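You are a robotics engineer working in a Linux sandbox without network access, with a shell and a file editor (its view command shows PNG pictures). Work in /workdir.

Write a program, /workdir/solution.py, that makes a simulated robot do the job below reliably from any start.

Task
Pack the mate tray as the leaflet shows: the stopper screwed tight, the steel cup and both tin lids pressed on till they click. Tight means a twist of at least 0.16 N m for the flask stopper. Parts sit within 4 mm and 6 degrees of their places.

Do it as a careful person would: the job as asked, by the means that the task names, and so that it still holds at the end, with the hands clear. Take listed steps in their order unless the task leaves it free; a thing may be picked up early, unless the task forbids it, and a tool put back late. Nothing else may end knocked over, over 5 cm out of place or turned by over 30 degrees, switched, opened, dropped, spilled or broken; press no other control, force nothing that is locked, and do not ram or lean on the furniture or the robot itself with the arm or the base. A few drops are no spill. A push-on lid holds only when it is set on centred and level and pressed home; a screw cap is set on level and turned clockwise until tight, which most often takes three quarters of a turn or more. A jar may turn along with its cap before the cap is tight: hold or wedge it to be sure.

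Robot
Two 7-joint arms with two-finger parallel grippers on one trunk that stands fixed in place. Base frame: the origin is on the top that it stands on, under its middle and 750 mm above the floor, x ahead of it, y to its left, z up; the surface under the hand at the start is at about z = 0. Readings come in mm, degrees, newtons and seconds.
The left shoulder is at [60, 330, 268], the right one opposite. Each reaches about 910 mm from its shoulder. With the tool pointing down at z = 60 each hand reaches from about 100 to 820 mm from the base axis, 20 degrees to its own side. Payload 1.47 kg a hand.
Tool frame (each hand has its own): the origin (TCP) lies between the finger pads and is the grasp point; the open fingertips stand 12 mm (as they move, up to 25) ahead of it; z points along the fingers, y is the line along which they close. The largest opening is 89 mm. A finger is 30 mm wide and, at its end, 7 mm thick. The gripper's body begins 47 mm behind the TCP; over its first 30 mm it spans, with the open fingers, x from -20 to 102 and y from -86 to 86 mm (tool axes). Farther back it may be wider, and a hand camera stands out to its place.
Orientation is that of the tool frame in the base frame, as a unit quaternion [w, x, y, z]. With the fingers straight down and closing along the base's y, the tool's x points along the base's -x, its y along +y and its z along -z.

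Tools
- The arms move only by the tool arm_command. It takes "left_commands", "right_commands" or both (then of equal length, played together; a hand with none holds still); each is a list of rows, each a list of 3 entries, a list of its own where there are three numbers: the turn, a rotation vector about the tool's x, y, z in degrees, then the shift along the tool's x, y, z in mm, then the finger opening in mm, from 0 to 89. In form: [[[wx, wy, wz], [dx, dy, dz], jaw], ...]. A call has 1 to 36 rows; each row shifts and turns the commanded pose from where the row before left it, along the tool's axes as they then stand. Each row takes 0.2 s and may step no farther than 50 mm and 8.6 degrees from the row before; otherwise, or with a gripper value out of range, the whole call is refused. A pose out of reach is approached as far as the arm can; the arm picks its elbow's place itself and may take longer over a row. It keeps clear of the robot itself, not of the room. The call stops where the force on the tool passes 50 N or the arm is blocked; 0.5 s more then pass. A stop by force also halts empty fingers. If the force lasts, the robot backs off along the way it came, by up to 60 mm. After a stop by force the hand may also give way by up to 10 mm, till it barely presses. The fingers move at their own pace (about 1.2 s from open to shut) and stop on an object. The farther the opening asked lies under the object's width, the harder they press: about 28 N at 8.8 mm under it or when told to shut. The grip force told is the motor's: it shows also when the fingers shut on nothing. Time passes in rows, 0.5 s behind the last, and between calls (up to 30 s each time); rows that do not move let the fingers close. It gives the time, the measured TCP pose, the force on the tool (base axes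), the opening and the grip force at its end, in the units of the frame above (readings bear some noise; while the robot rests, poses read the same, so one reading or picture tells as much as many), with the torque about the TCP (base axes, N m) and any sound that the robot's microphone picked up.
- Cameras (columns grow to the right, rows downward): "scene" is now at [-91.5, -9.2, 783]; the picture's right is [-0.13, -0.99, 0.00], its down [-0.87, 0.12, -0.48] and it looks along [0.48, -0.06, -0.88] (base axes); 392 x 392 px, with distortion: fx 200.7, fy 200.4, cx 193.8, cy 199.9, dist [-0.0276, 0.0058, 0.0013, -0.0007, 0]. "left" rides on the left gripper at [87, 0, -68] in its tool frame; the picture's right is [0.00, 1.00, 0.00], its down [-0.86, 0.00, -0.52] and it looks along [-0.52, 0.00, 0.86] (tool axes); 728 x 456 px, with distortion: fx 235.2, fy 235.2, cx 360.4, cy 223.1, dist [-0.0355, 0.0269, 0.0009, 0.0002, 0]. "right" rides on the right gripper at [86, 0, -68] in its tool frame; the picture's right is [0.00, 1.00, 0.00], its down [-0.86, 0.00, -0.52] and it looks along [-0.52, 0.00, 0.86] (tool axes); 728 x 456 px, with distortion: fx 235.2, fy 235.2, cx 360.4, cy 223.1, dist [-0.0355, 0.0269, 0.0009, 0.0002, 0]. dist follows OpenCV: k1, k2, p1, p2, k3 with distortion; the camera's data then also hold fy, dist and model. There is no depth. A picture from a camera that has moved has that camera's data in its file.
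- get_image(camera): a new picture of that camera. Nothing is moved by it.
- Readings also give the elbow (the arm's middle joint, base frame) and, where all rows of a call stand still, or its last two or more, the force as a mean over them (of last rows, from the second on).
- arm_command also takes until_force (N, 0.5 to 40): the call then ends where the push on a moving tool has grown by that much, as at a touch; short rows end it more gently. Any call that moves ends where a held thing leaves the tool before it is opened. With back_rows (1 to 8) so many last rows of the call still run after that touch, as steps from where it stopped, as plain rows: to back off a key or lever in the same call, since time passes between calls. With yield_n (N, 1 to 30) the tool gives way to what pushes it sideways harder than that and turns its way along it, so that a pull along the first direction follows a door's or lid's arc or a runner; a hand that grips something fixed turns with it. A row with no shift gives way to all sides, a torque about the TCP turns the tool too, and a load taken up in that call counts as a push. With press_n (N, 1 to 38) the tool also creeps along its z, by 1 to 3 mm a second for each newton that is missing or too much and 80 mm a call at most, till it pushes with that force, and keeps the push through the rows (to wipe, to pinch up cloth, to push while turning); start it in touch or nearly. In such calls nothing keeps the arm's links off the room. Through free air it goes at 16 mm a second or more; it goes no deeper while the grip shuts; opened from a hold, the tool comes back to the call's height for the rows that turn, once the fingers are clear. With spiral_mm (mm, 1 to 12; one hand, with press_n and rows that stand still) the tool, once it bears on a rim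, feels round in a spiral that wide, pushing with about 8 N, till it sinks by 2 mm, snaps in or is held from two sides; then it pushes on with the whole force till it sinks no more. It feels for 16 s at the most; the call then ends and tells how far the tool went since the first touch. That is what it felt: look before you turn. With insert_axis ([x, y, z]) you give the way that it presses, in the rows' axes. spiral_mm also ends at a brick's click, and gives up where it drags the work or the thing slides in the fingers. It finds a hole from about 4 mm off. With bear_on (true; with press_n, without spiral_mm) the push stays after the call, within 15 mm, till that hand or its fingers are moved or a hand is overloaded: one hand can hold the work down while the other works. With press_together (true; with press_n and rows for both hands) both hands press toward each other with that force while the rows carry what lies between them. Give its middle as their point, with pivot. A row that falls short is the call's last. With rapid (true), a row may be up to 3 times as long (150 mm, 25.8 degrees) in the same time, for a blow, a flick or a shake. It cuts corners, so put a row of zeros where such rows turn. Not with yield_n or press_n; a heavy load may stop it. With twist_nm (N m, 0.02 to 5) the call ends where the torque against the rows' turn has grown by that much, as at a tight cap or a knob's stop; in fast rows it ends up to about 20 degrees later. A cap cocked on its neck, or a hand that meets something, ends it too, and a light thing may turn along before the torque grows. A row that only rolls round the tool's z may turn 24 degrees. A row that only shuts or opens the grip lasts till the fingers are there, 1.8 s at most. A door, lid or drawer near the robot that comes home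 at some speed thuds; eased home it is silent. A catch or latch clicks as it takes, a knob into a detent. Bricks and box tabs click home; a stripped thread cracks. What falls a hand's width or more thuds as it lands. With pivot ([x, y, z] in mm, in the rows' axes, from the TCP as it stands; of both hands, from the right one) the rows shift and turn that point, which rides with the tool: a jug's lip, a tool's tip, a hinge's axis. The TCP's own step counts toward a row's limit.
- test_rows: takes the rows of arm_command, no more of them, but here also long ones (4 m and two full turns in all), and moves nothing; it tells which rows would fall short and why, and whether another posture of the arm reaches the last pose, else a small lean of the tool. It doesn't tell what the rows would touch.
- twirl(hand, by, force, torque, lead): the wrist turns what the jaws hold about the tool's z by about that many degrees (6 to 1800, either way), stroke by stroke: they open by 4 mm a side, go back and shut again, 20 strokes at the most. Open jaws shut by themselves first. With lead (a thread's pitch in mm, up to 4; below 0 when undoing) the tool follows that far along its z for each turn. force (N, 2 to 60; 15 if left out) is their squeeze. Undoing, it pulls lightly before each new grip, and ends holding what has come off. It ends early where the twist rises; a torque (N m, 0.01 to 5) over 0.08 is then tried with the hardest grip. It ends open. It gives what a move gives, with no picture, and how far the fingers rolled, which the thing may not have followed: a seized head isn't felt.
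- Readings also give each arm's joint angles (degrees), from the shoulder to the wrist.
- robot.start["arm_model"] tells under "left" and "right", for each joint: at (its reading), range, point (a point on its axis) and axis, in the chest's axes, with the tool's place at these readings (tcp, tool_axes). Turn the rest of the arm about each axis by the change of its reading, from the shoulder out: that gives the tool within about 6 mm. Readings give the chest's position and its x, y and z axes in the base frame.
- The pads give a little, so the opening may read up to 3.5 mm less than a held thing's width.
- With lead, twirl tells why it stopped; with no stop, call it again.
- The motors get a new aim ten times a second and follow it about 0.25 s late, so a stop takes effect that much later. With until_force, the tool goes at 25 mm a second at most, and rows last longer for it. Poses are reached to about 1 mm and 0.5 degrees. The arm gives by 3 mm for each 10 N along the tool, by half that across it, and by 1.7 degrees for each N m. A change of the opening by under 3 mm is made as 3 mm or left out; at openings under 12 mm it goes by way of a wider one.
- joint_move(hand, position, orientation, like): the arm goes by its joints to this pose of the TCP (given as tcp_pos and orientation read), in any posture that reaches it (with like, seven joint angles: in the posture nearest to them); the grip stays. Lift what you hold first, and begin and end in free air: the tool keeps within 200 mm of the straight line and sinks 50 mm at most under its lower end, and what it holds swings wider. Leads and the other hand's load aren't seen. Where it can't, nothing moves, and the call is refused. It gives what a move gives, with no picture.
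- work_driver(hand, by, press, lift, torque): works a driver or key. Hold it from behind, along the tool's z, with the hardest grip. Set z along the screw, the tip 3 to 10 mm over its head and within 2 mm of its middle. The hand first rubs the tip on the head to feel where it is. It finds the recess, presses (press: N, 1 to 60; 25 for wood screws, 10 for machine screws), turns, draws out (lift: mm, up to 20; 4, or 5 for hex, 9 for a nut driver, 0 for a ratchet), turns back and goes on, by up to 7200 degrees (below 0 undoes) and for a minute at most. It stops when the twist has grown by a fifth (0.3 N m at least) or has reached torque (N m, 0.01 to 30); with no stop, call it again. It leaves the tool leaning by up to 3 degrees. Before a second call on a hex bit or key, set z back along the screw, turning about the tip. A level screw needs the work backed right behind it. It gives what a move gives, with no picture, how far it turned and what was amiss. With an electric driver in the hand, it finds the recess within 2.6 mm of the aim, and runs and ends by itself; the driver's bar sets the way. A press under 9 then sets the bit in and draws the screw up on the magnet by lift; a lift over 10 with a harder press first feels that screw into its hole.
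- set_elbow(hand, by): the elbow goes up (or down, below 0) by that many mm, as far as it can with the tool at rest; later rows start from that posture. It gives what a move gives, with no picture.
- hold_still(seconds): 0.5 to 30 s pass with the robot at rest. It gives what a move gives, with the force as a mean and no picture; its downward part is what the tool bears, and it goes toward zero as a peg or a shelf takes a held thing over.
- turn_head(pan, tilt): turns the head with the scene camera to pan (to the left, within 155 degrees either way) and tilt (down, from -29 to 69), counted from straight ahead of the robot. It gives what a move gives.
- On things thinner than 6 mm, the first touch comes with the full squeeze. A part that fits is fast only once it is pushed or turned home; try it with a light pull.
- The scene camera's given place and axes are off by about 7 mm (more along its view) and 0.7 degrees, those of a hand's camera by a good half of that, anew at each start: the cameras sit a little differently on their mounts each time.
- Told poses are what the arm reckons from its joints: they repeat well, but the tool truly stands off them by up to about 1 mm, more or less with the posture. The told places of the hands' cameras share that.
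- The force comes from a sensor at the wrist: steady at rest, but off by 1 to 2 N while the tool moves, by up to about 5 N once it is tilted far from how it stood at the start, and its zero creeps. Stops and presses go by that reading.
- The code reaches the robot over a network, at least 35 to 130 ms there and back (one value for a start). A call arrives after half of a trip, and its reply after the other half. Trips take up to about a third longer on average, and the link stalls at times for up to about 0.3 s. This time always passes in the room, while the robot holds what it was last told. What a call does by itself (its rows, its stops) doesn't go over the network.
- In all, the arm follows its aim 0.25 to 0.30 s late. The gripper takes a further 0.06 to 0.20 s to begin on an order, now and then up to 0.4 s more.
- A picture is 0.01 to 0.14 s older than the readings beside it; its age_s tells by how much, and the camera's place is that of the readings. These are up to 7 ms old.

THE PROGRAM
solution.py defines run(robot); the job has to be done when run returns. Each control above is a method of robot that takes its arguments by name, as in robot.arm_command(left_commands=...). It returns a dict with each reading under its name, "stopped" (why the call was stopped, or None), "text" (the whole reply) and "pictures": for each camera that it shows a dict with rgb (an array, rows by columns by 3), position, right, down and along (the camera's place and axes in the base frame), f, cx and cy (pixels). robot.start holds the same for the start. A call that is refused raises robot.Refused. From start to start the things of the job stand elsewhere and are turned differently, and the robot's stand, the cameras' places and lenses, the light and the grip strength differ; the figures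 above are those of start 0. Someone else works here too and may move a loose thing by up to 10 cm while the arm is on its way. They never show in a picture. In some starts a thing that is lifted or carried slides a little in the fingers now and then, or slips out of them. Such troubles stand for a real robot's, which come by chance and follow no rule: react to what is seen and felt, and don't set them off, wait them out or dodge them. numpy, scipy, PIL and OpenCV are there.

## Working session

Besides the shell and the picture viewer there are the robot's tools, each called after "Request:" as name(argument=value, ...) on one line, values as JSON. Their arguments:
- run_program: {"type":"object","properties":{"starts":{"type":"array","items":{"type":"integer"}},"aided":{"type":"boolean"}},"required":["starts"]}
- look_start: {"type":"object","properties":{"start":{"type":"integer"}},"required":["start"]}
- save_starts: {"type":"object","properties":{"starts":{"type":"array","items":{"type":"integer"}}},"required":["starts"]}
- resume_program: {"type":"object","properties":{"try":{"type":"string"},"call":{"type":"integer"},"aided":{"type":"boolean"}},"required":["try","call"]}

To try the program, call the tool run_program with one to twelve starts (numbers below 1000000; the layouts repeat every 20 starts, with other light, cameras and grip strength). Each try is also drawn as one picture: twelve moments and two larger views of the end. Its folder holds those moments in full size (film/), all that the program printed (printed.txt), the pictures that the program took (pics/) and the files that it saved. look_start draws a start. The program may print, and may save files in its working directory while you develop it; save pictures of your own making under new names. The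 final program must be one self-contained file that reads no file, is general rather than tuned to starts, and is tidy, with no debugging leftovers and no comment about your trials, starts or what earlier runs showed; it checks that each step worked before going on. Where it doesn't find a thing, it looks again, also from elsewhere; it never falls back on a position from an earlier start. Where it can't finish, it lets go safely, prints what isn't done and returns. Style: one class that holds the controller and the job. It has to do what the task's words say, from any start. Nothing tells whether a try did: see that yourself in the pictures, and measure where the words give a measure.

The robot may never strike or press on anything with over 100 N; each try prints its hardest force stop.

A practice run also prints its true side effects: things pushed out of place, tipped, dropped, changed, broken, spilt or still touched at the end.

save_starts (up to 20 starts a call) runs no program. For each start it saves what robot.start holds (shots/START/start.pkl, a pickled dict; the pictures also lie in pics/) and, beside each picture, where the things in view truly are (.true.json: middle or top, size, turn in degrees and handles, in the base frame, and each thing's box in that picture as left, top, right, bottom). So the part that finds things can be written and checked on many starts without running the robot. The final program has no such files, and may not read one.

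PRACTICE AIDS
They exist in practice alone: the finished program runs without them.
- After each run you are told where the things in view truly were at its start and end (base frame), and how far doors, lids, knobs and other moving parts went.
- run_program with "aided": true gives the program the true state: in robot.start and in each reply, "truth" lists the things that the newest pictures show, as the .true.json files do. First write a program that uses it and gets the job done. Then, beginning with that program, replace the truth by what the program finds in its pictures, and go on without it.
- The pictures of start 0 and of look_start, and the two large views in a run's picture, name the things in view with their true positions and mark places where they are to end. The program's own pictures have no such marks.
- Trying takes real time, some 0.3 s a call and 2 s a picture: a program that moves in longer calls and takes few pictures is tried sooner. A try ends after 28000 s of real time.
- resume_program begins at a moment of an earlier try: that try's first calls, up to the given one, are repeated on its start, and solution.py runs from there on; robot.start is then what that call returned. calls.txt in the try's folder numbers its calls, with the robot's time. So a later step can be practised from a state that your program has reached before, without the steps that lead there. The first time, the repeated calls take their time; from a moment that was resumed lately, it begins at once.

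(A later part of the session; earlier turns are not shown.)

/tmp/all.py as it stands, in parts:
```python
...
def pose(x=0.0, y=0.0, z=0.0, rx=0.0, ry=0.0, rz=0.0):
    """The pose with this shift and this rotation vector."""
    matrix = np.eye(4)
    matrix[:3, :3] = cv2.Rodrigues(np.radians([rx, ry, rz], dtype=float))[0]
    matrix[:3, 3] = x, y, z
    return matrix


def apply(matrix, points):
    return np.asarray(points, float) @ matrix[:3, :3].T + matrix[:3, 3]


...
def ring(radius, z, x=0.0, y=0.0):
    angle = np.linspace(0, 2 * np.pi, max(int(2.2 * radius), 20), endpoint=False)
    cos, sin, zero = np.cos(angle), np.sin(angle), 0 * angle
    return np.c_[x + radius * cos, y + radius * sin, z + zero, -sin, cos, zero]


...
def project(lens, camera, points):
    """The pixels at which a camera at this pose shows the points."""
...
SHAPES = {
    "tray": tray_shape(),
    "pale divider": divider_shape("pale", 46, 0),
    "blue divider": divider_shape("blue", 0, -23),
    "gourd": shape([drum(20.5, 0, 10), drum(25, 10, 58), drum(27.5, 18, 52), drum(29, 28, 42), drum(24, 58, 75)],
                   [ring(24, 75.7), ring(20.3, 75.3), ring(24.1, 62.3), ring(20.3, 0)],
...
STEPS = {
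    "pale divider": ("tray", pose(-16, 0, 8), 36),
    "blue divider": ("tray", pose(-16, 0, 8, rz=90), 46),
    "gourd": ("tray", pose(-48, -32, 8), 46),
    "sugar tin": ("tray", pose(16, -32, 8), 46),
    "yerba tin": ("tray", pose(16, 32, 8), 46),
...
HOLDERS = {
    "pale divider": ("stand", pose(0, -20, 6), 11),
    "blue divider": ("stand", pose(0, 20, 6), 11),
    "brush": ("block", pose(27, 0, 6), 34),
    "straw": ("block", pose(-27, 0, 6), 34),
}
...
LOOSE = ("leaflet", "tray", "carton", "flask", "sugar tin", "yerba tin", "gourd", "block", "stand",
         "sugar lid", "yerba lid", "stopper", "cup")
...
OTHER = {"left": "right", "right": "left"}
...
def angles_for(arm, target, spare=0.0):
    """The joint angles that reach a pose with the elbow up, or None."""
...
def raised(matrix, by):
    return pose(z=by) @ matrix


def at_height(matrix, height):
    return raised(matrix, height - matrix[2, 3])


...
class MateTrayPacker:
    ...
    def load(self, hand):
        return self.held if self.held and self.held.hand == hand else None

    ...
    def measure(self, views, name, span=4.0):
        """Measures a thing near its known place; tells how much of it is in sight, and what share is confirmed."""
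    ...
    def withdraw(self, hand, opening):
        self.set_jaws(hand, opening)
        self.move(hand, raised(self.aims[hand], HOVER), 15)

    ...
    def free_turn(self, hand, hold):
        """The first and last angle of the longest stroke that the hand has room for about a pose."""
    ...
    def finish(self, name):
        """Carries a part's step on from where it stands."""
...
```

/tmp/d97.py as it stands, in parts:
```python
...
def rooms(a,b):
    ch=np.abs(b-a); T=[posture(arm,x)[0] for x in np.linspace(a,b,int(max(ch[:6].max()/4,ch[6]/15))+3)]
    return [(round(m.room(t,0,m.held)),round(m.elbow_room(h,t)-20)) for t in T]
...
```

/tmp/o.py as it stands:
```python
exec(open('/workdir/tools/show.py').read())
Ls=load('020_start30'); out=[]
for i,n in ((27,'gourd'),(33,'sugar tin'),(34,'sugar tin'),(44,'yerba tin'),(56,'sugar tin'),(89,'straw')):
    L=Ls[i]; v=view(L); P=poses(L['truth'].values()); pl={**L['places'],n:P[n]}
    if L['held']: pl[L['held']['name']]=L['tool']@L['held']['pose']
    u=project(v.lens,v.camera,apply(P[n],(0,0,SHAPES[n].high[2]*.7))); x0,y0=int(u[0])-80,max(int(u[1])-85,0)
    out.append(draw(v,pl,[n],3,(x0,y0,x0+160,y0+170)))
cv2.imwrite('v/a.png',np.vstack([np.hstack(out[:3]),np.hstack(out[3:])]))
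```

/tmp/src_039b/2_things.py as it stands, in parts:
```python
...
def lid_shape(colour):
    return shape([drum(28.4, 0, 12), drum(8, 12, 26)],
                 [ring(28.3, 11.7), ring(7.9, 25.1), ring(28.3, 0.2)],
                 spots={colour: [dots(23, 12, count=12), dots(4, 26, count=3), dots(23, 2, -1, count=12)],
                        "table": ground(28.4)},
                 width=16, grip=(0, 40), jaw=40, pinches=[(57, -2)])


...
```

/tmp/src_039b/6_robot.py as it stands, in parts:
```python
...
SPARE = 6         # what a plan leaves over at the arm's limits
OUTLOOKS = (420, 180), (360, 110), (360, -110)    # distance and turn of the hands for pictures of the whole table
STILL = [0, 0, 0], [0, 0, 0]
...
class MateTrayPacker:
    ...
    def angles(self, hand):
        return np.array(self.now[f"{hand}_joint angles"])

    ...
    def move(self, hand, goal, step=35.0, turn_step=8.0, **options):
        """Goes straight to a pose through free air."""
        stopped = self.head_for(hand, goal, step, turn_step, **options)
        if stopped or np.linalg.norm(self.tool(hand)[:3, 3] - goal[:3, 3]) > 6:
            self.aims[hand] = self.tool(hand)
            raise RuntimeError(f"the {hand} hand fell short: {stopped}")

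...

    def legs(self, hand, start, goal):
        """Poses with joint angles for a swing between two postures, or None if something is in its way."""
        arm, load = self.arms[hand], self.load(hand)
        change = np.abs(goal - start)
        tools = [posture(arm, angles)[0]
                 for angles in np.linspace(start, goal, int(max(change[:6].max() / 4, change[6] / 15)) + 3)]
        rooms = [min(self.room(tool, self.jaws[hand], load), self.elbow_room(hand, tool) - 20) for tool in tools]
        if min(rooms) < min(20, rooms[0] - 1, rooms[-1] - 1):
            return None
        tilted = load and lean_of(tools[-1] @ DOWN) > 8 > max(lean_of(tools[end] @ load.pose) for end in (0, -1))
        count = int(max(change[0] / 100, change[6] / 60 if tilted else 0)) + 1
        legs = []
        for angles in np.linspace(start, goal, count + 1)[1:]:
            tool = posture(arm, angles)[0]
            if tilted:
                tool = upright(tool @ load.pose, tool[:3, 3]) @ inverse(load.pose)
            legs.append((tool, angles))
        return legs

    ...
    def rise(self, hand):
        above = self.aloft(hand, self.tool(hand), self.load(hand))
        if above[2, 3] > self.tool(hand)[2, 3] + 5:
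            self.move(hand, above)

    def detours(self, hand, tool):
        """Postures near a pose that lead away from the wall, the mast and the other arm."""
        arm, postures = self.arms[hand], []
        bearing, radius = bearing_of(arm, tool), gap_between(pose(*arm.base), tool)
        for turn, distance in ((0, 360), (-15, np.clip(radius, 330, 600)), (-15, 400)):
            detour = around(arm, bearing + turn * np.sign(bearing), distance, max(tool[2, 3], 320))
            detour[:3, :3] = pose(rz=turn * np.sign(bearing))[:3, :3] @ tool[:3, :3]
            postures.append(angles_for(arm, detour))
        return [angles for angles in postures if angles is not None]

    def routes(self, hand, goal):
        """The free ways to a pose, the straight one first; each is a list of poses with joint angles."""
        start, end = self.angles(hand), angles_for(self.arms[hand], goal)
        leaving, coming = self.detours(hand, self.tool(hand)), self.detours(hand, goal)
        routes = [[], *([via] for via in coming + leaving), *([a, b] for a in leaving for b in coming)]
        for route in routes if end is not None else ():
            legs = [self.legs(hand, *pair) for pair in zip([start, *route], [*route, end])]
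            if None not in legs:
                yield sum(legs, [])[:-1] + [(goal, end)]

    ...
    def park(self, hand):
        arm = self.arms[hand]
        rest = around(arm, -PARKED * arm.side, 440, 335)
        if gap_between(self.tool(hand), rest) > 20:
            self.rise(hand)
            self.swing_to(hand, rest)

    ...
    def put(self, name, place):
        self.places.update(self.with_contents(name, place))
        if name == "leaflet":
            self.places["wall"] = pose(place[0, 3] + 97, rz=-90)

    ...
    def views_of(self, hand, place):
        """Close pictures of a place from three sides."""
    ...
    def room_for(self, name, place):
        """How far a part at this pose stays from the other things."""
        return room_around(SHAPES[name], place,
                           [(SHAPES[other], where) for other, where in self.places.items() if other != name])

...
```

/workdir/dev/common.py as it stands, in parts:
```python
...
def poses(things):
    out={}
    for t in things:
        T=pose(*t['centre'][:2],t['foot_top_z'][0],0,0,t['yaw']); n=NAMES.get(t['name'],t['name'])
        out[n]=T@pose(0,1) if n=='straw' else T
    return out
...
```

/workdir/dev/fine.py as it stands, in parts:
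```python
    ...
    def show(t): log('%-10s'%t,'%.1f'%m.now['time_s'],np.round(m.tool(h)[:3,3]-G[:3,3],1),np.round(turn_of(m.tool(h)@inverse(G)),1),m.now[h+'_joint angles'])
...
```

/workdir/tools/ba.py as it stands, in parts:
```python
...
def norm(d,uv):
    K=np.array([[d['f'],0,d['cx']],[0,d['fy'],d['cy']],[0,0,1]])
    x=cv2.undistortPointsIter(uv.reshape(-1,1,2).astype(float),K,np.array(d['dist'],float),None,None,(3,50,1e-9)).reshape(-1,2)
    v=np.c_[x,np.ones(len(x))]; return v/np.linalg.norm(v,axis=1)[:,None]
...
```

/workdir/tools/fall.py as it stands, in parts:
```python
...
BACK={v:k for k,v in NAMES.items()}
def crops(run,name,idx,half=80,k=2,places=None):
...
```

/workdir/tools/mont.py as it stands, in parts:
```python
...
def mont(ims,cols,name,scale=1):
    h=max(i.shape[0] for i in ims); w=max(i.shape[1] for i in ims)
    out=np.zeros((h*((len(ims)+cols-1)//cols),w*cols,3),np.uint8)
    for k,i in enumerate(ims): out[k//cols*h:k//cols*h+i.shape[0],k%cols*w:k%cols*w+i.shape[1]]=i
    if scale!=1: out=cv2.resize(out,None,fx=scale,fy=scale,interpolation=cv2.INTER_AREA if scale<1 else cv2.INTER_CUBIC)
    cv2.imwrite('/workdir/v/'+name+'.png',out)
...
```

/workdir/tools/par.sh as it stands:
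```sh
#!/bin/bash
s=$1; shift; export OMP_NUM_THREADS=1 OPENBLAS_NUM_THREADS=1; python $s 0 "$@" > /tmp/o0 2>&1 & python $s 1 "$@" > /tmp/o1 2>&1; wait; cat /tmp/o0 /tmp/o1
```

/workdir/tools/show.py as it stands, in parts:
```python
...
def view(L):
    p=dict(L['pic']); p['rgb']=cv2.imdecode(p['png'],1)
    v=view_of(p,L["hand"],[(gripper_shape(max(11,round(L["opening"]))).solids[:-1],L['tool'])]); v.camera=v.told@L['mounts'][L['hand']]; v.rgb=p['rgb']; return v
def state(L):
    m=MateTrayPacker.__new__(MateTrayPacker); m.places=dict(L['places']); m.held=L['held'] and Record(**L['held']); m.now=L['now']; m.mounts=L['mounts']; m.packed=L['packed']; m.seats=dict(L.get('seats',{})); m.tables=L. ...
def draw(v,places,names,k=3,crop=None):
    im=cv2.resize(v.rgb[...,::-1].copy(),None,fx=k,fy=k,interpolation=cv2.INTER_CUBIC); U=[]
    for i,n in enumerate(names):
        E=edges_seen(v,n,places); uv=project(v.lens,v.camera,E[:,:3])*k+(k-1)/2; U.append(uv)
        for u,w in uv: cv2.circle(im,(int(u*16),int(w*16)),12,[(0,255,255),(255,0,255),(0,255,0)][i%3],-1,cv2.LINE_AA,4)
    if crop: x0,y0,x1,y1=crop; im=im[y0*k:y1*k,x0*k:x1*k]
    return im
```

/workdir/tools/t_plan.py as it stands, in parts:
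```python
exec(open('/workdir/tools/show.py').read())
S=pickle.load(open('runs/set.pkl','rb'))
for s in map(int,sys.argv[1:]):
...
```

```bash
cd /workdir; cat tools/o.py tools/c.py tools/t_why.py tools/t_fall.py tools/fall.py
```

```text
# overlay of the best sighting (or given pose) on the case's views
exec(open('/workdir/tools/fall.py').read())
D=pickle.load(open('runs/fall.pkl','rb')); ims=[]
half=int(sys.argv[1]); S=int(sys.argv[2])
for arg in sys.argv[3:]:
    key,idx=arg.split(':'); d=D[[k for k in D if key in k][0]]; name,t=d['name'],d['truth']
    m=state(d['looks'][-1]); m.held=None; m.places.pop(name,None); m.seats.pop(name,None); V=[view(x) for x in d['looks']]
    if t['tilt']>178: P=pose(*t['centre'],rx=180)@pose(*-SHAPES[name].middle)
    else: P=m.likeliest(V,name,area_around(d['looks'][0]['tool'],230),True).place
    for i in idx:
        v=V[int(i)]; uv=project(v.lens,v.camera,np.array([t['centre']]))[0]; k=5
        x,y=int(np.clip(uv[0],half,728-half)),int(np.clip(uv[1],half,456-half))
        im=draw(v,{**m.places,name:P},[name],k)
        ims.append(lab(cv2.resize(im[(y-half)*k:(y+half)*k,(x-half)*k:(x+half)*k],(S,S),interpolation=cv2.INTER_AREA),key))
mont(ims,3,'c')
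exec(open('/workdir/tools/fall.py').read())
D=pickle.load(open('runs/fall.pkl','rb')); ims=[]
half=int(sys.argv[1])
for key in sys.argv[2:]:
    d=D[[k for k in D if key in k][0]]
    for L in d['looks']:
        v=view(L); uv=project(v.lens,v.camera,np.array([d['truth']['centre']]))[0]
        x,y=int(np.clip(uv[0],half,728-half)),int(np.clip(uv[1],half,456-half))
        ims.append(lab(cv2.resize(v.rgb[y-half:y+half,x-half:x+half,::-1],(240,240),interpolation=cv2.INTER_CUBIC),key))
mont(ims,6 if len(ims)>3 else 3,'c')
exec(open('/workdir/tools/fall.py').read())
from collections import Counter
D=pickle.load(open('runs/fall.pkl','rb'))
def why(m,hand,name,t,jaw,load):
    g=gripper_shape(round(jaw))
    if abs(t[2,1])>.14: return 'roll'
    if apply(t,g.skin)[:,2].min()<0: return 'table'
    for tag,tt in (('',t),('hover ',raised(t,60)),('aloft ',m.aloft(hand,raised(t,60),load))):
        if angles_for(m.arms[hand],tt,3) is None: return tag+'ik'
        if m.stance(hand,tt,6) is None: return tag+'stance'
        r={n:room_around(g,tt,[(SHAPES[n],p)]) for n,p in m.places.items() if n!=name}; n=min(r,key=r.get)
        if r[n]<=2: return tag+n
        if m.elbow_room(hand,tt,jaw)<8: return tag+'other arm'
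    return 'ok' if m.effort(load,t,jaw)<np.inf else 'else'
for arg in sys.argv[1:]:
    key=[k for k in D if arg in k][0]; d=D[key]
    name=d['name']; L=d['looks'][-1]; m=state(L); m.held=None; m.places.pop(name,None); m.seats.pop(name,None); V=[view(x) for x in d['looks']]
    b=m.likeliest(V,name,area_around(d['looks'][0]['tool'],230),True); m.places[name]=src=b.place
    print(key,np.round(apply(src,SHAPES[name].middle)),'heading %.0f'%heading_of(name,src),'bases',[np.round(a.base[:2]) for a in m.arms.values()],{n:round(float(room_around(SHAPES[name],src,[(SHAPES[n],p)]))) for n,p in m.places.items() if n!=name and room_around(SHAPES[name],src,[(SHAPES[n],p)])<30})
    for hand in OTHER:
        print('  ',hand,dict(Counter(why(m,hand,name,raised(src@p,2),w+16,Record(name=name,hand=hand,pose=inverse(p))) for p,w,_ in pinches_of(name,src))))
    for turn in (0,180,90,270):
        way=pose(*apply(src,SHAPES[name].middle)[:2],rz=heading_of(name,src)+turn)
        half,goal=(pose(*way[:3,0]*PUSH*s)@src for s in (.5,1)); S=list(m.strokes(name,way))
        print('   push',np.round(way[:2,0],2),'rooms %.0f %.0f %.0f'%(m.room_for(name,src),m.room_for(name,half),m.room_for(name,goal)),'pinches',len(m.pinchings(name,goal)),[dict(Counter(why(m,h,name,f,0,Record(name=name,hand=h,pose=inverse(f)@src)) for f,l in S)) for h in OTHER])
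exec(open('/workdir/tools/fall.py').read())
D=pickle.load(open('runs/fall.pkl','rb')); part=int(sys.argv[1]); pat=sys.argv[2:]; ok=n=0
class T(MateTrayPacker):
    def sightings(s,*a):
        r=list(super().sightings(*a)); s.log+=r; return r
for k,(key,d) in enumerate(D.items()):
    if part>=0 and k%2!=part or pat and not any(p in key or p in d['name'] for p in pat): continue
    name,t=d['name'],d['truth']; L=d['looks'][-1]; m=state(L); m.__class__=T; m.log=[]; m.held=None; m.places.pop(name,None); m.seats.pop(name,None); V=[view(x) for x in d['looks']]; t0=time.time()
    b=m.likeliest(V,name,area_around(d['looks'][0]['tool'],230),True); r=bool(b) and b.edges>.3
    if r: m.places[name]=b.place
    mid=SHAPES[name].middle
    err=lambda P:(np.linalg.norm(apply(P,mid)-t['centre']),abs(lean_of(P)-t['tilt']))
    good=lambda P:err(P)[0]<4.5 and err(P)[1]<8
    c=sorted(m.log,key=lambda e:-e.colours*e.edges); g=r and good(m.places[name]); ok+=g; n+=1
    f=lambda e:'c%.2f e%.2f d%.0f t%.0f'%(e.colours,e.edges,*err(e.place))
    bad=[e for e in c if not good(e.place)]; gd=[e for e in c if good(e.place)]
    if not g or pat or gd and bad and bad[0].colours*bad[0].edges>.8*gd[0].colours*gd[0].edges: print('ok ' if g else 'BAD' if r else 'NONE',key,name,'z%d tilt %d'%(t['centre'][2],t['tilt']),'%.0fs'%(time.time()-t0),'| true:',f(gd[0]) if gd else '-','| false:',f(bad[0]) if bad else '-',flush=True)
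print(ok,'of',n)
exec(open('/workdir/tools/show.py').read())
BACK={v:k for k,v in NAMES.items()}
def crops(run,name,idx,half=80,k=2,places=None):
    Ls=load(run); ims=[]
    for i in idx:
        L=Ls[i]; t=Ls[idx[-1]]['truth'][BACK.get(name,name)]; v=view(L)
        uv=project(v.lens,v.camera,np.array([t['centre']]))[0]
        x,y=int(np.clip(uv[0],half,728-half)),int(np.clip(uv[1],half,456-half))
        im=draw(v,places,[name],k) if places else cv2.resize(v.rgb[...,::-1],None,fx=k,fy=k,interpolation=cv2.INTER_CUBIC)
        ims.append(lab(im[(y-half)*k:(y+half)*k,(x-half)*k:(x+half)*k],'%s %d'%(run[-2:],i)))
    return ims
```

```bash
cd /workdir; cat > /tmp/lid.py <<'E'
exec(open('/workdir/tools/fall.py').read())
ims=[]
for run,name,idx in (('039_start95','yerba lid',(77,78,89)),('039_start98','sugar lid',(60,61,72))):
    Ls=load(run)
    for i in idx:
        L=Ls[i]; v=view(L); P=poses(Ls[idx[-1]]['truth'].values())[name]
        uv=project(v.lens,v.camera,apply(P,[[0,0,12]]))[0]; half=int(45*235/np.linalg.norm(v.camera[:3,3]-P[:3,3])); x,y=map(int,uv); k=5
        a=cv2.resize(v.rgb[y-half:y+half,x-half:x+half,::-1],(300,300),interpolation=cv2.INTER_CUBIC)
        im=draw(v,{name:P},[name],k); b=cv2.resize(im[(y-half)*k:(y+half)*k,(x-half)*k:(x+half)*k],(300,300),interpolation=cv2.INTER_AREA)
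        ims+=[lab(a,str(i)),b]
mont(ims,4,'c')
E
python /tmp/lid.py
```

```text
(no output)
```

View /workdir/v/c.png

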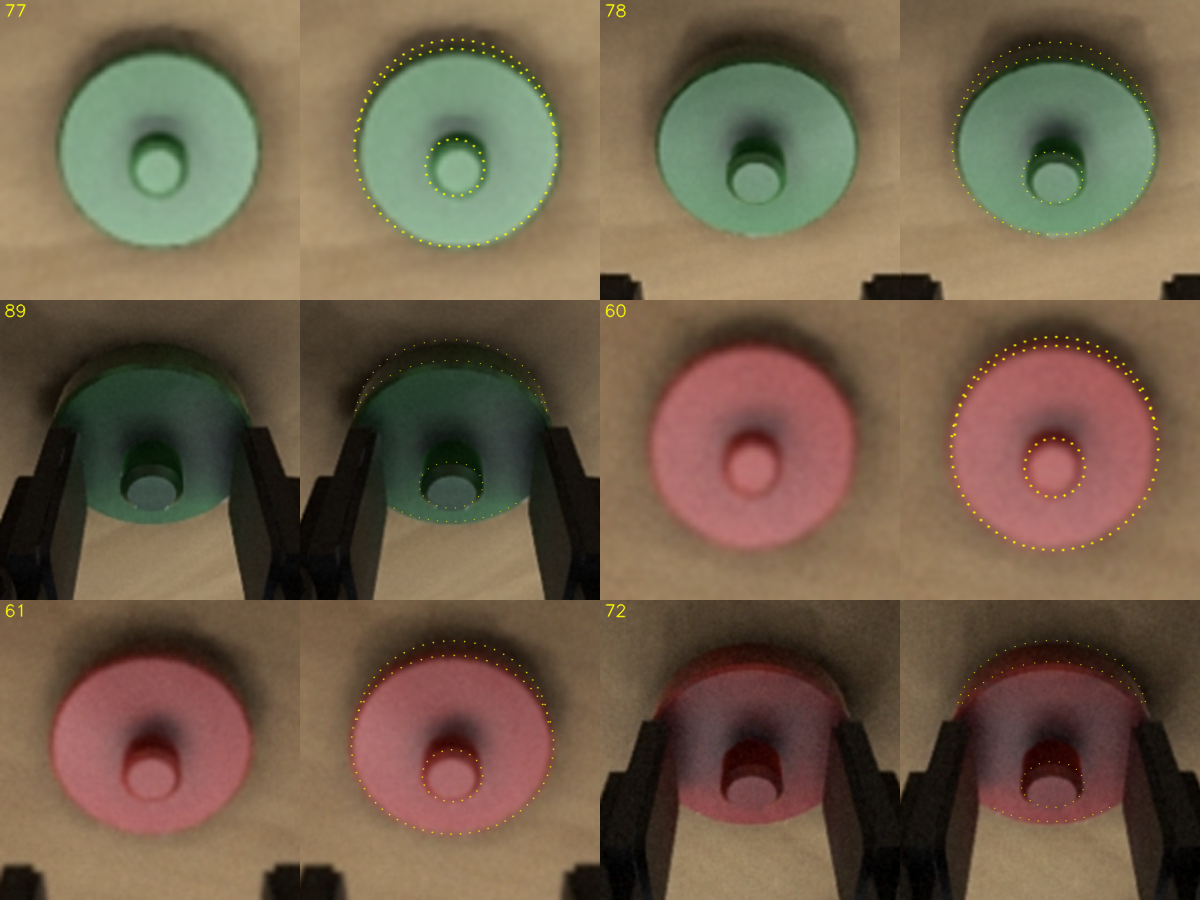

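```bash
cd /workdir; cat > /tmp/shares.py <<'E'
import re,glob,numpy as np,collections
P=collections.defaultdict(list); A=collections.defaultdict(list)
for f in glob.glob('/workdir/runs/029*/log.txt')+glob.glob('/workdir/runs/03[0-9]*/log.txt'):
    for m in re.finditer(r'measure ([a-z ]+) look \d+ moved \[.*?\] seen (\d+) share ([\d.]+) vs truth \(\[(.*?)\], (.*)\)',open(f,errors='ignore').read()):
        e=np.linalg.norm(eval(m[4])); n=m[1].replace('sugar ','').replace('yerba ','').replace('pale ','').replace('blue ','')
        if int(m[2])<30 or 'tilt' in m[5] and e<8: continue
        (P if e<5 else A if e>12 else collections.defaultdict(list))[n].append(float(m[3]))
for n in P: print('%-8s'%n,len(P[n]),'present low',np.sort(P[n])[:7],'| absent',len(A[n]),np.sort(A[n])[::-1][:6])
E
python /tmp/shares.py
cat > /tmp/lid2.py <<'E'
exec(open('/workdir/tools/fall.py').read())
import re,os
C=[]
for r in sorted(glob.glob('runs/029*')+glob.glob('runs/039*')):
    txt=open(r+'/log.txt',errors='ignore').read(); Ls=load(r[5:])
    for m in re.finditer(r'arm_c.*\n  measure ([a-z]+ lid) look (\d+) .*vs truth \(\[(.*?)\], 0\)|joint.*\n  measure ([a-z]+ lid) look (\d+) .*vs truth \(\[(.*?)\], 0\)',txt):
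        n,i,e=(m[1],m[2],m[3]) if m[1] else (m[4],m[5],m[6]); L=Ls[int(i)]
        if np.linalg.norm(eval(e))<5 and L['places'][n][2,3]<5: C.append((n,L))
print(len(C))
V=[(n,L,view(L)) for n,L in C[::2]]
for tag,E in dict(now=[(28.3,11.7),(7.9,25.1),(28.3,.2)],a=[(27.8,12.1),(7.9,25.1),(28.3,.2)],b=[(27.8,12.1),(7.4,25.6),(28.3,.2)],c=[(27.4,12.4),(6.6,26.3),(28.3,.2)],d=[(27.8,12.1),(7.4,25.6)],e=[(28,11.9),(7.6,25.4)],f=[(27.5,12.4),(6.8,26.1)]).items():
    for n in('sugar lid','yerba lid'): SHAPES[n].edges=[ring(*e) for e in E]
    R=[]
    for n,L,v in V:
        m=state(L); p,seen,share=m.measure([v],n); t=L['truth'][BACK[n]]['centre']; R.append([L['tool'][2,3],share,*(L['tool'][:3,:2].T@(p[:3,3]*(1,1,0)-(*t[:2],0)))])
    R=np.array(R); print(tag,*['| share %.2f min %.2f err x %.1f+-%.1f y %.1f+-%.1f'%(R[k,1].mean(),R[k,1].min(),R[k,2].mean(),R[k,2].std(),R[k,3].mean(),R[k,3].std()) for k in (R[:,0]>150,(R[:,0]>70)&(R[:,0]<150),R[:,0]<70)])
E
python /tmp/lid2.py
```

```text
divider  328 present low [0.46 0.59 0.64 0.64 0.64 0.67 0.68] | absent 8 [0.98 0.98 0.98 0.98 0.89 0.64]
tray     712 present low [0.52 0.57 0.57 0.57 0.58 0.58 0.58] | absent 0 []
flask    314 present low [0.46 0.5  0.51 0.51 0.54 0.54 0.54] | absent 2 [0.44 0.13]
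tin      537 present low [0.44 0.44 0.48 0.48 0.48 0.49 0.49] | absent 8 [0.1  0.1  0.08 0.08 0.06 0.05]
block    153 present low [0.4  0.49 0.61 0.63 0.66 0.67 0.67] | absent 0 []
stand    195 present low [0.2  0.21 0.22 0.22 0.22 0.23 0.25] | absent 3 [0.31 0.26 0.26]
lid      486 present low [0.32 0.32 0.32 0.32 0.33 0.37 0.39] | absent 0 []
stopper  223 present low [0.58 0.62 0.62 0.63 0.64 0.64 0.65] | absent 0 []
cup      237 present low [0.42 0.44 0.46 0.46 0.48 0.49 0.5 ] | absent 4 [0.19 0.09 0.07 0.04]
gourd    207 present low [0.4  0.43 0.44 0.44 0.45 0.46 0.47] | absent 14 [0.42 0.42 0.35 0.35 0.31 0.3 ]
brush    113 present low [0.61 0.64 0.64 0.64 0.65 0.69 0.69] | absent 0 []
straw    92 present low [0.42 0.42 0.45 0.46 0.46 0.47 0.48] | absent 9 [0.51 0.51 0.47 0.34 0.31 0.24]
178
now | share 0.57 min 0.39 err x -0.8+-1.3 y 0.1+-0.9 | share 0.62 min 0.32 err x -0.4+-0.9 y 0.4+-1.0 | share 0.78 min 0.54 err x -0.1+-0.7 y 0.4+-0.8
a | share 0.62 min 0.44 err x -0.1+-0.8 y 0.2+-0.9 | share 0.66 min 0.55 err x -0.4+-0.8 y 0.4+-0.8 | share 0.66 min 0.54 err x -0.2+-0.7 y 0.4+-0.8
b | share 0.61 min 0.41 err x -0.1+-0.8 y 0.1+-1.0 | share 0.59 min 0.49 err x -0.4+-0.8 y 0.4+-0.9 | share 0.58 min 0.49 err x -0.2+-0.7 y 0.4+-0.8
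c | share 0.70 min 0.55 err x 0.2+-0.8 y 0.1+-0.8 | share 0.63 min 0.28 err x -0.3+-0.7 y 0.4+-0.8 | share 0.68 min 0.55 err x -0.4+-0.7 y 0.4+-0.8
d | share 0.67 min 0.56 err x -0.1+-0.8 y 0.1+-1.0 | share 0.66 min 0.51 err x -0.4+-1.0 y 0.5+-0.9 | share 0.62 min 0.42 err x -0.1+-1.2 y 0.4+-0.9
e | share 0.62 min 0.40 err x -0.2+-0.8 y 0.2+-1.0 | share 0.65 min 0.46 err x -0.5+-1.0 y 0.4+-0.9 | share 0.66 min 0.45 err x -0.1+-0.9 y 0.3+-0.8
f | share 0.74 min 0.47 err x 0.1+-0.8 y 0.1+-0.9 | share 0.64 min 0.44 err x -0.1+-1.0 y 0.5+-0.9 | share 0.65 min 0.33 err x -0.5+-1.0 y 0.4+-1.0
```

```bash
cd /workdir; sed -i 's/\[ring(28.3, 11.7), ring(7.9, 25.1), ring(28.3, 0.2)\]/[ring(27.8, 12.1), ring(7.9, 25.1), ring(28.3, 0.2)]/' src/2_things.py; grep -n "27.8" src/2_things.py; grep -aE "measure stand .* share 0\.[0-3]" runs/029*/log.txt runs/03[0-9]*/log.txt | sed -E 's/moved \[[^]]*\]//' | cut -c1-150 | head -40; python tools/mkfall.py 039; python tools/t_why.py 03992/; python tools/o.py 70 400 $(python - <<'E'
import pickle
D=pickle.load(open('/workdir/runs/fall.pkl','rb')); print([k for k in D if k.startswith('03992')][0]+':012')
E
)
```

```text
80:                 [ring(27.8, 12.1), ring(7.9, 25.1), ring(28.3, 0.2)],
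runs/029_start68/log.txt:  measure stand look 43  seen 0 share 0.00 vs truth ([8.3, 2.0, 0.0], 1)
runs/030_start80/log.txt:  measure stand look 59  seen 1105 share 0.37 vs truth ([-1.6, 0.5, -0.0], 0)
runs/030_start80/log.txt:  measure stand look 65  seen 541 share 0.37 vs truth ([-0.8, 0.8, 0.0], 1)
runs/030_start82/log.txt:  measure stand look 224  seen 0 share 0.00 vs truth ([0.8, -2.9, -0.0], 2)
runs/030_start82/log.txt:  measure stand look 230  seen 0 share 0.00 vs truth ([-2.2, -0.9, -0.0], 0)
runs/030_start82/log.txt:  measure stand look 236  seen 0 share 0.00 vs truth ([-2.2, -0.9, -0.0], 0)
runs/030_start82/log.txt:  measure stand look 242  seen 0 share 0.00 vs truth ([-2.2, -0.9, -0.0], 0)
runs/030_start83/log.txt:  measure stand look 22  seen 1116 share 0.21 vs truth ([-4.0, -0.8, -0.0], -4)
runs/030_start83/log.txt:  measure stand look 49  seen 1105 share 0.22 vs truth ([-0.2, -0.4, -0.0], 1)
runs/030_start83/log.txt:  measure stand look 76  seen 1105 share 0.20 vs truth ([-1.3, 2.7, -0.0], 1)
runs/030_start83/log.txt:  measure stand look 103  seen 1105 share 0.22 vs truth ([0.0, -0.6, -0.0], 1)
runs/030_start83/log.txt:  measure stand look 130  seen 1106 share 0.23 vs truth ([-0.1, -0.5, -0.0], 1)
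runs/030_start83/log.txt:  measure stand look 160  seen 1032 share 0.26 vs truth ([0.4, 12.8, -0.0], -1)
runs/030_start83/log.txt:  measure stand look 177  seen 395 share 0.22 vs truth ([-0.3, -0.1, 0.0], 0)
runs/030_start83/log.txt:  measure stand look 192  seen 722 share 0.30 vs truth ([0.1, -0.0, 0.0], 0)
runs/034_start80/log.txt:  measure stand look 20  seen 1140 share 0.26 vs truth ([9.4, -33.0, -0.0], -1)
runs/036_start80/log.txt:  measure stand look 20  seen 1127 share 0.31 vs truth ([8.5, -29.6, -0.0], -1)
runs/038_start84/log.txt:  measure stand look 79  seen 0 share 0.00 vs truth ([-2.0, -3.4, -0.0], -3)
runs/038_start84/log.txt:  measure stand look 135  seen 0 share 0.00 vs truth ([-4.5, -2.3, -0.0], 0)
runs/038_start85/log.txt:  measure stand look 152  seen 743 share 0.32 vs truth ([2.6, -1.0, 0.0], 0)
runs/038_start86/log.txt:  measure stand look 62  seen 779 share 0.25 vs truth ([4.2, -0.7, -0.0], -1)
56
03992/49y [ 365. -302.   43.] heading 88 bases [array([ 60., 330.]), array([  60., -330.])] {}
   left {'ok': 92, 'ik': 50, 'brush': 2}
   right {'ok': 122, 'hover ik': 6, 'ik': 14, 'brush': 2}
   push [0.04 1.  ] rooms 30 30 30 pinches 424 [{'ik': 12}, {'ok': 9, 'ik': 3}]
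   push [-0.04 -1.  ] rooms 30 30 30 pinches 308 [{'ok': 12}, {'ok': 12}]
   push [-1.    0.04] rooms 30 30 14 pinches 386 [{'ik': 12}, {'ok': 9, 'ik': 3}]
   push [ 1.   -0.04] rooms 30 30 30 pinches 302 [{'ok': 12}, {'ik': 3, 'ok': 9}]
```

```bash
cd /workdir; python - <<'E'
import pickle
D=pickle.load(open('/workdir/runs/fall.pkl','rb')); print([(k,D[k]['name'],D[k]['truth']['centre'],D[k]['truth']['tilt']) for k in D if k.startswith('039')])
E
awk '/^== yerba lid/,/END/' runs/039_start92/log.txt | grep -a "find\|PLAN\|TROUBLE\|joint" | cut -c1-200 | head -30
```

```text
[('03988/67y', 'yerba tin', [254.0, 79.0, 44.0], 0), ('03990/44s', 'sugar tin', [193.0, -45.0, 44.0], 0), ('03992/49y', 'yerba tin', [365.0, -301.0, 44.0], 0), ('03992/67y', 'yerba lid', [512.0, -162.0, 15.0], 146), ('03993/44s', 'sugar tin', [510.0, -482.0, 44.0], 0), ('03995/57y', 'yerba tin', [186.0, -168.0, 44.0], 0), ('03995/76y', 'yerba lid', [207.0, -72.0, 14.0], 0), ('03996/86s', 'sugar tin', [138.0, -200.0, 29.0], 90), ('03996/89y', 'yerba tin', [145.0, -89.0, 44.0], 0), ('03998/87f', 'flask', [485.0, 270.0, 29.0], 90)]
  PLAN yerba lid left cost 2.8 lean 0 grip 0 [ 176. -167.    0.]
   #276 526.1 joint r   [407.2, -623.3, 280.2] F [0.8, 0.7, 0.4] Tz 0.0 o 0.0   [-43, -4, 2, 113, 0, 71, 47]
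   #277 528.5 joint r   [-192.7, -689.7, 335.9] F [0.4, 0.0, 0.2] Tz 0.0 o 0.0   [-120, -8, -4, 108, 0, 80, 0]
   #278 532.4 joint l   [497.1, 525.7, 283.4] F [0.3, 0.5, -0.4] Tz 0.0 o 57.3   [-31, 0, 7, 108, 0, 72, 54]
   #279 535.4 joint l   [174.8, -167.0, 224.7] F [0.3, 0.7, 0.0] Tz 0.01 o 57.3   [75, 8, 2, 108, 0, 64, 107]
   #285 545.6 joint l   [177.0, -169.4, 99.7] F [0.1, 0.6, -0.5] Tz 0.01 o 39.9   [77, 18, 0, 117, 0, 46, 107]
   #292 556.3 joint l   [343.8, -18.5, 244.7] F [7.4, 4.1, -0.3] Tz 0.02 o 0.0 stopped (left hand): the held thing left the tool {'heard': 'thud'} [52, -5, -1, 119, 0, 65, 98]
TROUBLE yerba lid the left arm was stopped: stopped (left hand): the held thing left the tool; the commanded pose is now the measured one
   #293 557.2 joint l   [344.0, -18.2, 244.9] F [0.1, 0.6, -0.5] Tz 0.0 o 0.0   [52, -5, -1, 120, 0, 65, 98]
   #296 562.1 joint l   [344.0, -18.7, 225.0] F [0.2, 0.6, -0.4] Tz 0.0 o 30.0   [53, -4, -2, 121, 0, 62, 0]
   #299 566.7 joint l   [344.2, -18.4, 224.5] F [0.2, 0.7, -0.1] Tz 0.01 o 30.0   [53, -4, -3, 122, 0, 62, -120]
   #302 573.6 joint l   [344.3, -18.3, 224.5] F [0.3, 0.6, -0.3] Tz 0.01 o 30.0   [42, -4, 8, 122, 1, 62, 119]
  find yerba lid standing look 67 [('0.53 0.33', ([11.2, -7.2, -2.0], 'tilt 0/146')), ('0.52 0.25', ([8.3, 4.4, -2.0], 'tilt 0/146')), ('0.48 0.25', ([12.4, -15.2, -2.0], 'tilt 0/146')), ('0.46 0.20',
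  find yerba lid fallen look 67 [('0.72 0.38', ([-11.0, 18.1, 26.5], 'tilt 22/146')), ('0.72 0.29', ([-14.4, 19.1, 38.0], 'tilt 0/146')), ('0.72 0.37', ([-9.4, 15.2, 15.4], 'tilt 166/146')), ('0.72 0.
   #305 581.6 joint l   [418.8, 600.1, 280.0] F [-0.1, 0.3, -0.4] Tz 0.0 o 30.0   [-38, -6, 2, 115, 0, 71, 60]
   #306 584.8 joint l   [-191.5, 690.7, 335.0] F [0.1, 0.5, -0.5] Tz 0.0 o 30.0   [-120, -8, -5, 108, -1, 80, 1]
   #307 588.0 joint r   [349.1, -693.2, 280.8] F [0.5, 0.1, 0.1] Tz 0.0 o 0.0   [-53, -3, 1, 111, 0, 72, 0]
   #308 590.4 joint r   [501.1, -146.7, 225.0] F [0.8, 0.0, 0.6] Tz 0.01 o 0.0   [20, 2, 2, 116, 0, 63, 0]
   #311 596.1 joint r   [502.6, -147.3, 224.6] F [0.2, -0.2, 0.3] Tz 0.01 o 0.0   [21, 2, 1, 115, 0, 63, 120]
   #314 603.5 joint r   [502.8, -147.0, 224.9] F [0.6, 0.1, 0.1] Tz 0.01 o 0.0   [16, 2, 6, 115, 0, 63, -120]
  find yerba lid standing look 70 [('0.61 0.33', ([-1.1, -0.5, -2.0], 'tilt 0/146')), ('0.57 0.23', ([5.5, 3.1, -2.0], 'tilt 0/146')), ('0.53 0.33', ([-1.1, -0.5, -2.0], 'tilt 0/146')), ('0.48 0.22', 
  find yerba lid fallen look 70 [('0.82 0.32', ([-0.3, 2.7, 10.0], 'tilt 24/146')), ('0.82 0.33', ([-1.0, -0.5, -2.0], 'tilt 0/146')), ('0.82 0.31', ([-1.0, -3.1, -3.5], 'tilt 155/146')), ('0.82 0.31'
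  find result yerba lid True ([-1.2, -1.6, 1.2], 'tilt 138/146')
TROUBLE yerba lid neither hand can get hold of the yerba lid
   #317 625.6 joint l   [-191.9, 690.5, 335.0] F [0.3, 0.5, -0.7] Tz -0.01 o 30.0   [-120, -8, -5, 108, -1, 80, 0]
   #319 629.2 joint r   [349.5, -691.5, 280.8] F [0.0, 0.4, 0.2] Tz 0.01 o 0.0   [-50, -3, -1, 112, 0, 71, -60]
   #320 631.5 joint r   [-193.3, -689.9, 335.0] F [0.6, 0.3, 0.8] Tz 0.01 o 0.0   [-120, -8, -5, 108, 0, 80, 0]
   #321 634.3 joint l   [381.7, 619.5, 279.3] F [0.0, 0.8, -0.4] Tz 0.0 o 38.7   [-39, -9, -3, 118, -1, 71, 1]
   #322 637.4 joint l   [377.1, 56.8, 224.9] F [0.1, 0.6, -0.7] Tz -0.01 o 38.7   [38, -9, 2, 128, 0, 62, 0]
   #325 642.7 joint l   [376.4, 56.1, 225.0] F [-0.1, 0.7, -0.7] Tz 0.0 o 38.7   [40, -10, 1, 128, 0, 62, -120]
```

```bash
cd /workdir; python tools/t_why.py 03992/67; cat > /tmp/v92.py <<'E'
exec(open('/workdir/tools/fall.py').read())
mont(crops('039_start92','yerba lid',[68,69,70],half=130,k=2)[:3],3,'c')
E
python /tmp/v92.py; python - <<'E'
import pickle,numpy as np
st=pickle.load(open('/workdir/runs/039_start92/states.pkl','rb')); print(list(st))
E
```

```text
03992/67y [ 504. -147.   29.] heading -24 bases [array([ 60., 330.]), array([  60., -330.])] {'block': -7, 'brush': 27, 'straw': 14}
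   left {'straw': 9, 'ik': 2, 'leaflet': 1}
   right {'straw': 9, 'stance': 2, 'leaflet': 1}
   push [ 0.92 -0.4 ] rooms -7 11 -8 pinches 0 [{}, {}]
   push [-0.92  0.4 ] rooms -7 -18 -16 pinches 0 [{}, {}]
   push [0.4  0.92] rooms -7 7 12 pinches 16 [{}, {}]
   push [-0.4  -0.92] rooms -7 -18 -20 pinches 0 [{}, {}]
['pale divider', 'blue divider', 'gourd', 'sugar tin', 'yerba tin', 'recover202', 'sugar lid', 'yerba lid', 'recover292', 'recover316', 'recover330', 'recover341', 'recover352']
```

View /workdir/v/c.png

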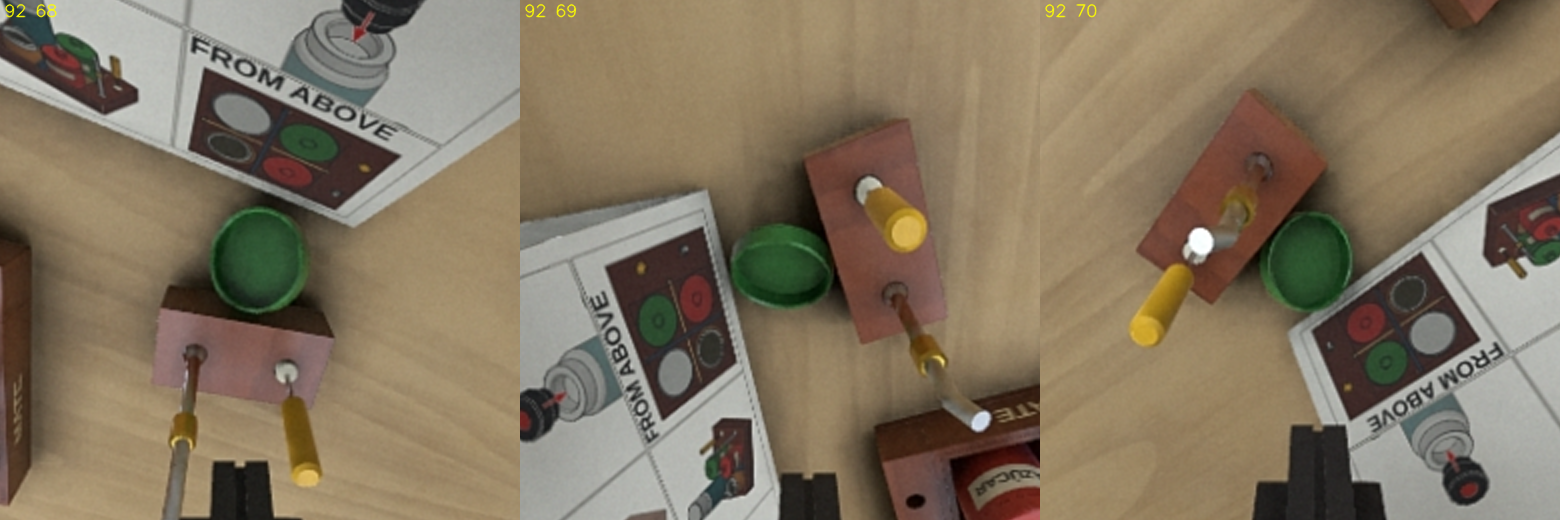

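```bash
cd /workdir; cat > tools/t_route.py <<'E'
# kinematic mock of the whole job on shifted layouts: finds planning and routing dead ends
exec(open('/workdir/tools/show.py').read())
S=pickle.load(open('runs/set.pkl','rb')); ST=[pickle.load(open(f,'rb')) for f in sorted(glob.glob('shots/*/start.pkl'))]
for s in ST: s.pop('pictures',None)
class M(MateTrayPacker):
    def tool(s,h): return s.T[h] if hasattr(s,'T') else super().tool(h)
    def angles(s,h): return s.A[h]
    def swing(s,h,goal,angles): s.T[h]=s.aims[h]=goal; s.A[h]=angles; s.n+=1
    def play(s,h,rows,**o):
        for t,d,_ in rows: s.aims[h]=s.aims[h]@pose(*d,*t)
        s.T[h]=s.aims[h]; a=angles_for(s.arms[h],s.T[h])
        if a is not None: s.A[h]=a
    def look(s,h): return None
    def confirm(s,*a): pass
    def measure_held(s,v): return True
    def holds(s,h,w): s.jaws[h]=0; return True
    def sink(s,home,d): s.T[s.held.hand]=s.aims[s.held.hand]=home; return True
    def lean(s,*a): return 0
    def feel_down(s,h,*a,**k):
        s.T[h]=s.aims[h]=raised(s.aims[h],-30)
    def press_on(s,h,n): s.jaws[h]=0
    def tighten(s,h):
        hold=at_height(s.tool(h),s.places['flask'][2,3]+183); a,b=s.free_turn(h,hold)
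        if b-a<60: s.out.append('stroke %d'%(b-a))
        s.T[h]=s.aims[h]=hold@pose(rz=a); s.withdraw(h,47)
    def take(s,plan):
        if plan.cost>12: s.out.append('%s c%.0f'%(plan.name,plan.cost))
        spot=s.places[plan.name]; super().take(plan)
        if s.rnd.random()<.25:
            k={x:dict(getattr(s,x)) for x in('T','A','aims','jaws')}; held=s.held
            if s.rnd.random()<.6: s.held=None
            s.rise(plan.hand); v=s.views_of(plan.hand,spot)
            if len(v)<2: s.out.append('**%d views of %s at %s'%(len(v),plan.name,np.round(spot[:2,3])))
            s.held=held; vars(s).update(k)
for seed in range(int(sys.argv[2])+int(sys.argv[1]),int(sys.argv[3]),2):
    rnd=np.random.default_rng(seed); m=M(Record(start=ST[rnd.integers(len(ST))])); m.T=dict(m.aims); m.A={h:np.array(m.now[h+'_joint angles']) for h in OTHER}; m.n=0; m.out=[]; m.rnd=rnd; t=time.time()
    P=poses(S[20+seed%20]['truth'].values())
    for n in LOOSE: m.put(n,pose(*rnd.normal(0,1,2))@P[n]@pose(rz=rnd.normal(0,1)))
    n='survey'
    try:
        for h in OTHER: m.move(h,at_height(m.tool(h),335))
        for h in reversed(m.arms): m.views_of(h,m.places['tray'])
        for n in STEPS:
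            if n not in HOLDERS and rnd.random()<.3:
                for _ in range(20):
                    p=pose(*pose(rz=rnd.uniform(0,360))[:2,0]*rnd.uniform(50,100))@m.places[n]
                    if m.room_for(n,p)>20 and p[0,3]>60 and abs(p[1,3])<620: m.places[n]=p; m.out.append('~'); break
            at=np.round(m.places[n][:2,3]); m.finish(n); m.packed.append(n)
        n='park'
        for h in OTHER: m.park(h)
    except RuntimeError as e: m.out.append('**FAIL %s %s %s'%(n,at,e)); pickle.dump({k:v for k,v in vars(m).items()},open('/tmp/route%d.pkl'%seed,'wb'))
    o=[x for x in m.out if x!='~']
    if o: print(seed,'%.0fs'%(time.time()-t),m.n,'; '.join(o),flush=True)
print('done')
E
ls shots | tr '\n' ' '; python - <<'E'
p='/workdir/src/6_robot.py'; s=open(p).read()
def rep(a,b):
    global s
    assert s.count(a)==1,a
    s=s.replace(a,b)
rep('''    def legs(self, hand, start, goal):''','''    def legs(self, hand, start, goal, margin):''')
rep('''if min(rooms) < min(20, rooms[0] - 1, rooms[-1] - 1):''','''if min(rooms) < min(margin, rooms[0] - 1, rooms[-1] - 1):''')
rep('''        for turn, distance in ((0, 360), (-15, np.clip(radius, 330, 600)), (-15, 400)):''','''        for turn, distance in ((0, 360), (-15, np.clip(radius, 330, 600)), (-15, 400), (-30, max(radius, 260))):''')
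rep('''        for route in routes if end is not None else ():
            legs = [self.legs(hand, *pair) for pair in zip([start, *route], [*route, end])]''','''        for margin, route in product((20, 10), routes) if end is not None else ():
            legs = [self.legs(hand, *pair, margin) for pair in zip([start, *route], [*route, end])]''')
open(p,'w').write(s)
E
time bash tools/par.sh tools/t_route.py 0 24
```

```text
0 1 10 11 12 13 14 15 16 17 18 19 2 3 4 5 6 7 8 9 
Still running in the background as job /tmp/bash_jobs.1000/8dc5da4f4444 (pid 13642).
```

```bash
cat /tmp/bash_jobs.1000/8dc5da4f4444/stdout /tmp/bash_jobs.1000/8dc5da4f4444/stderr
```

```text
0 1 10 11 12 13 14 15 16 17 18 19 2 3 4 5 6 7 8 9 16 36s 95 pale divider c14
done
9 48s 95 stroke 50
13 34s 93 **0 views of flask at [  64. -148.]
done

real	10m13.322s
user	19m35.172s
sys	0m0.977s
```

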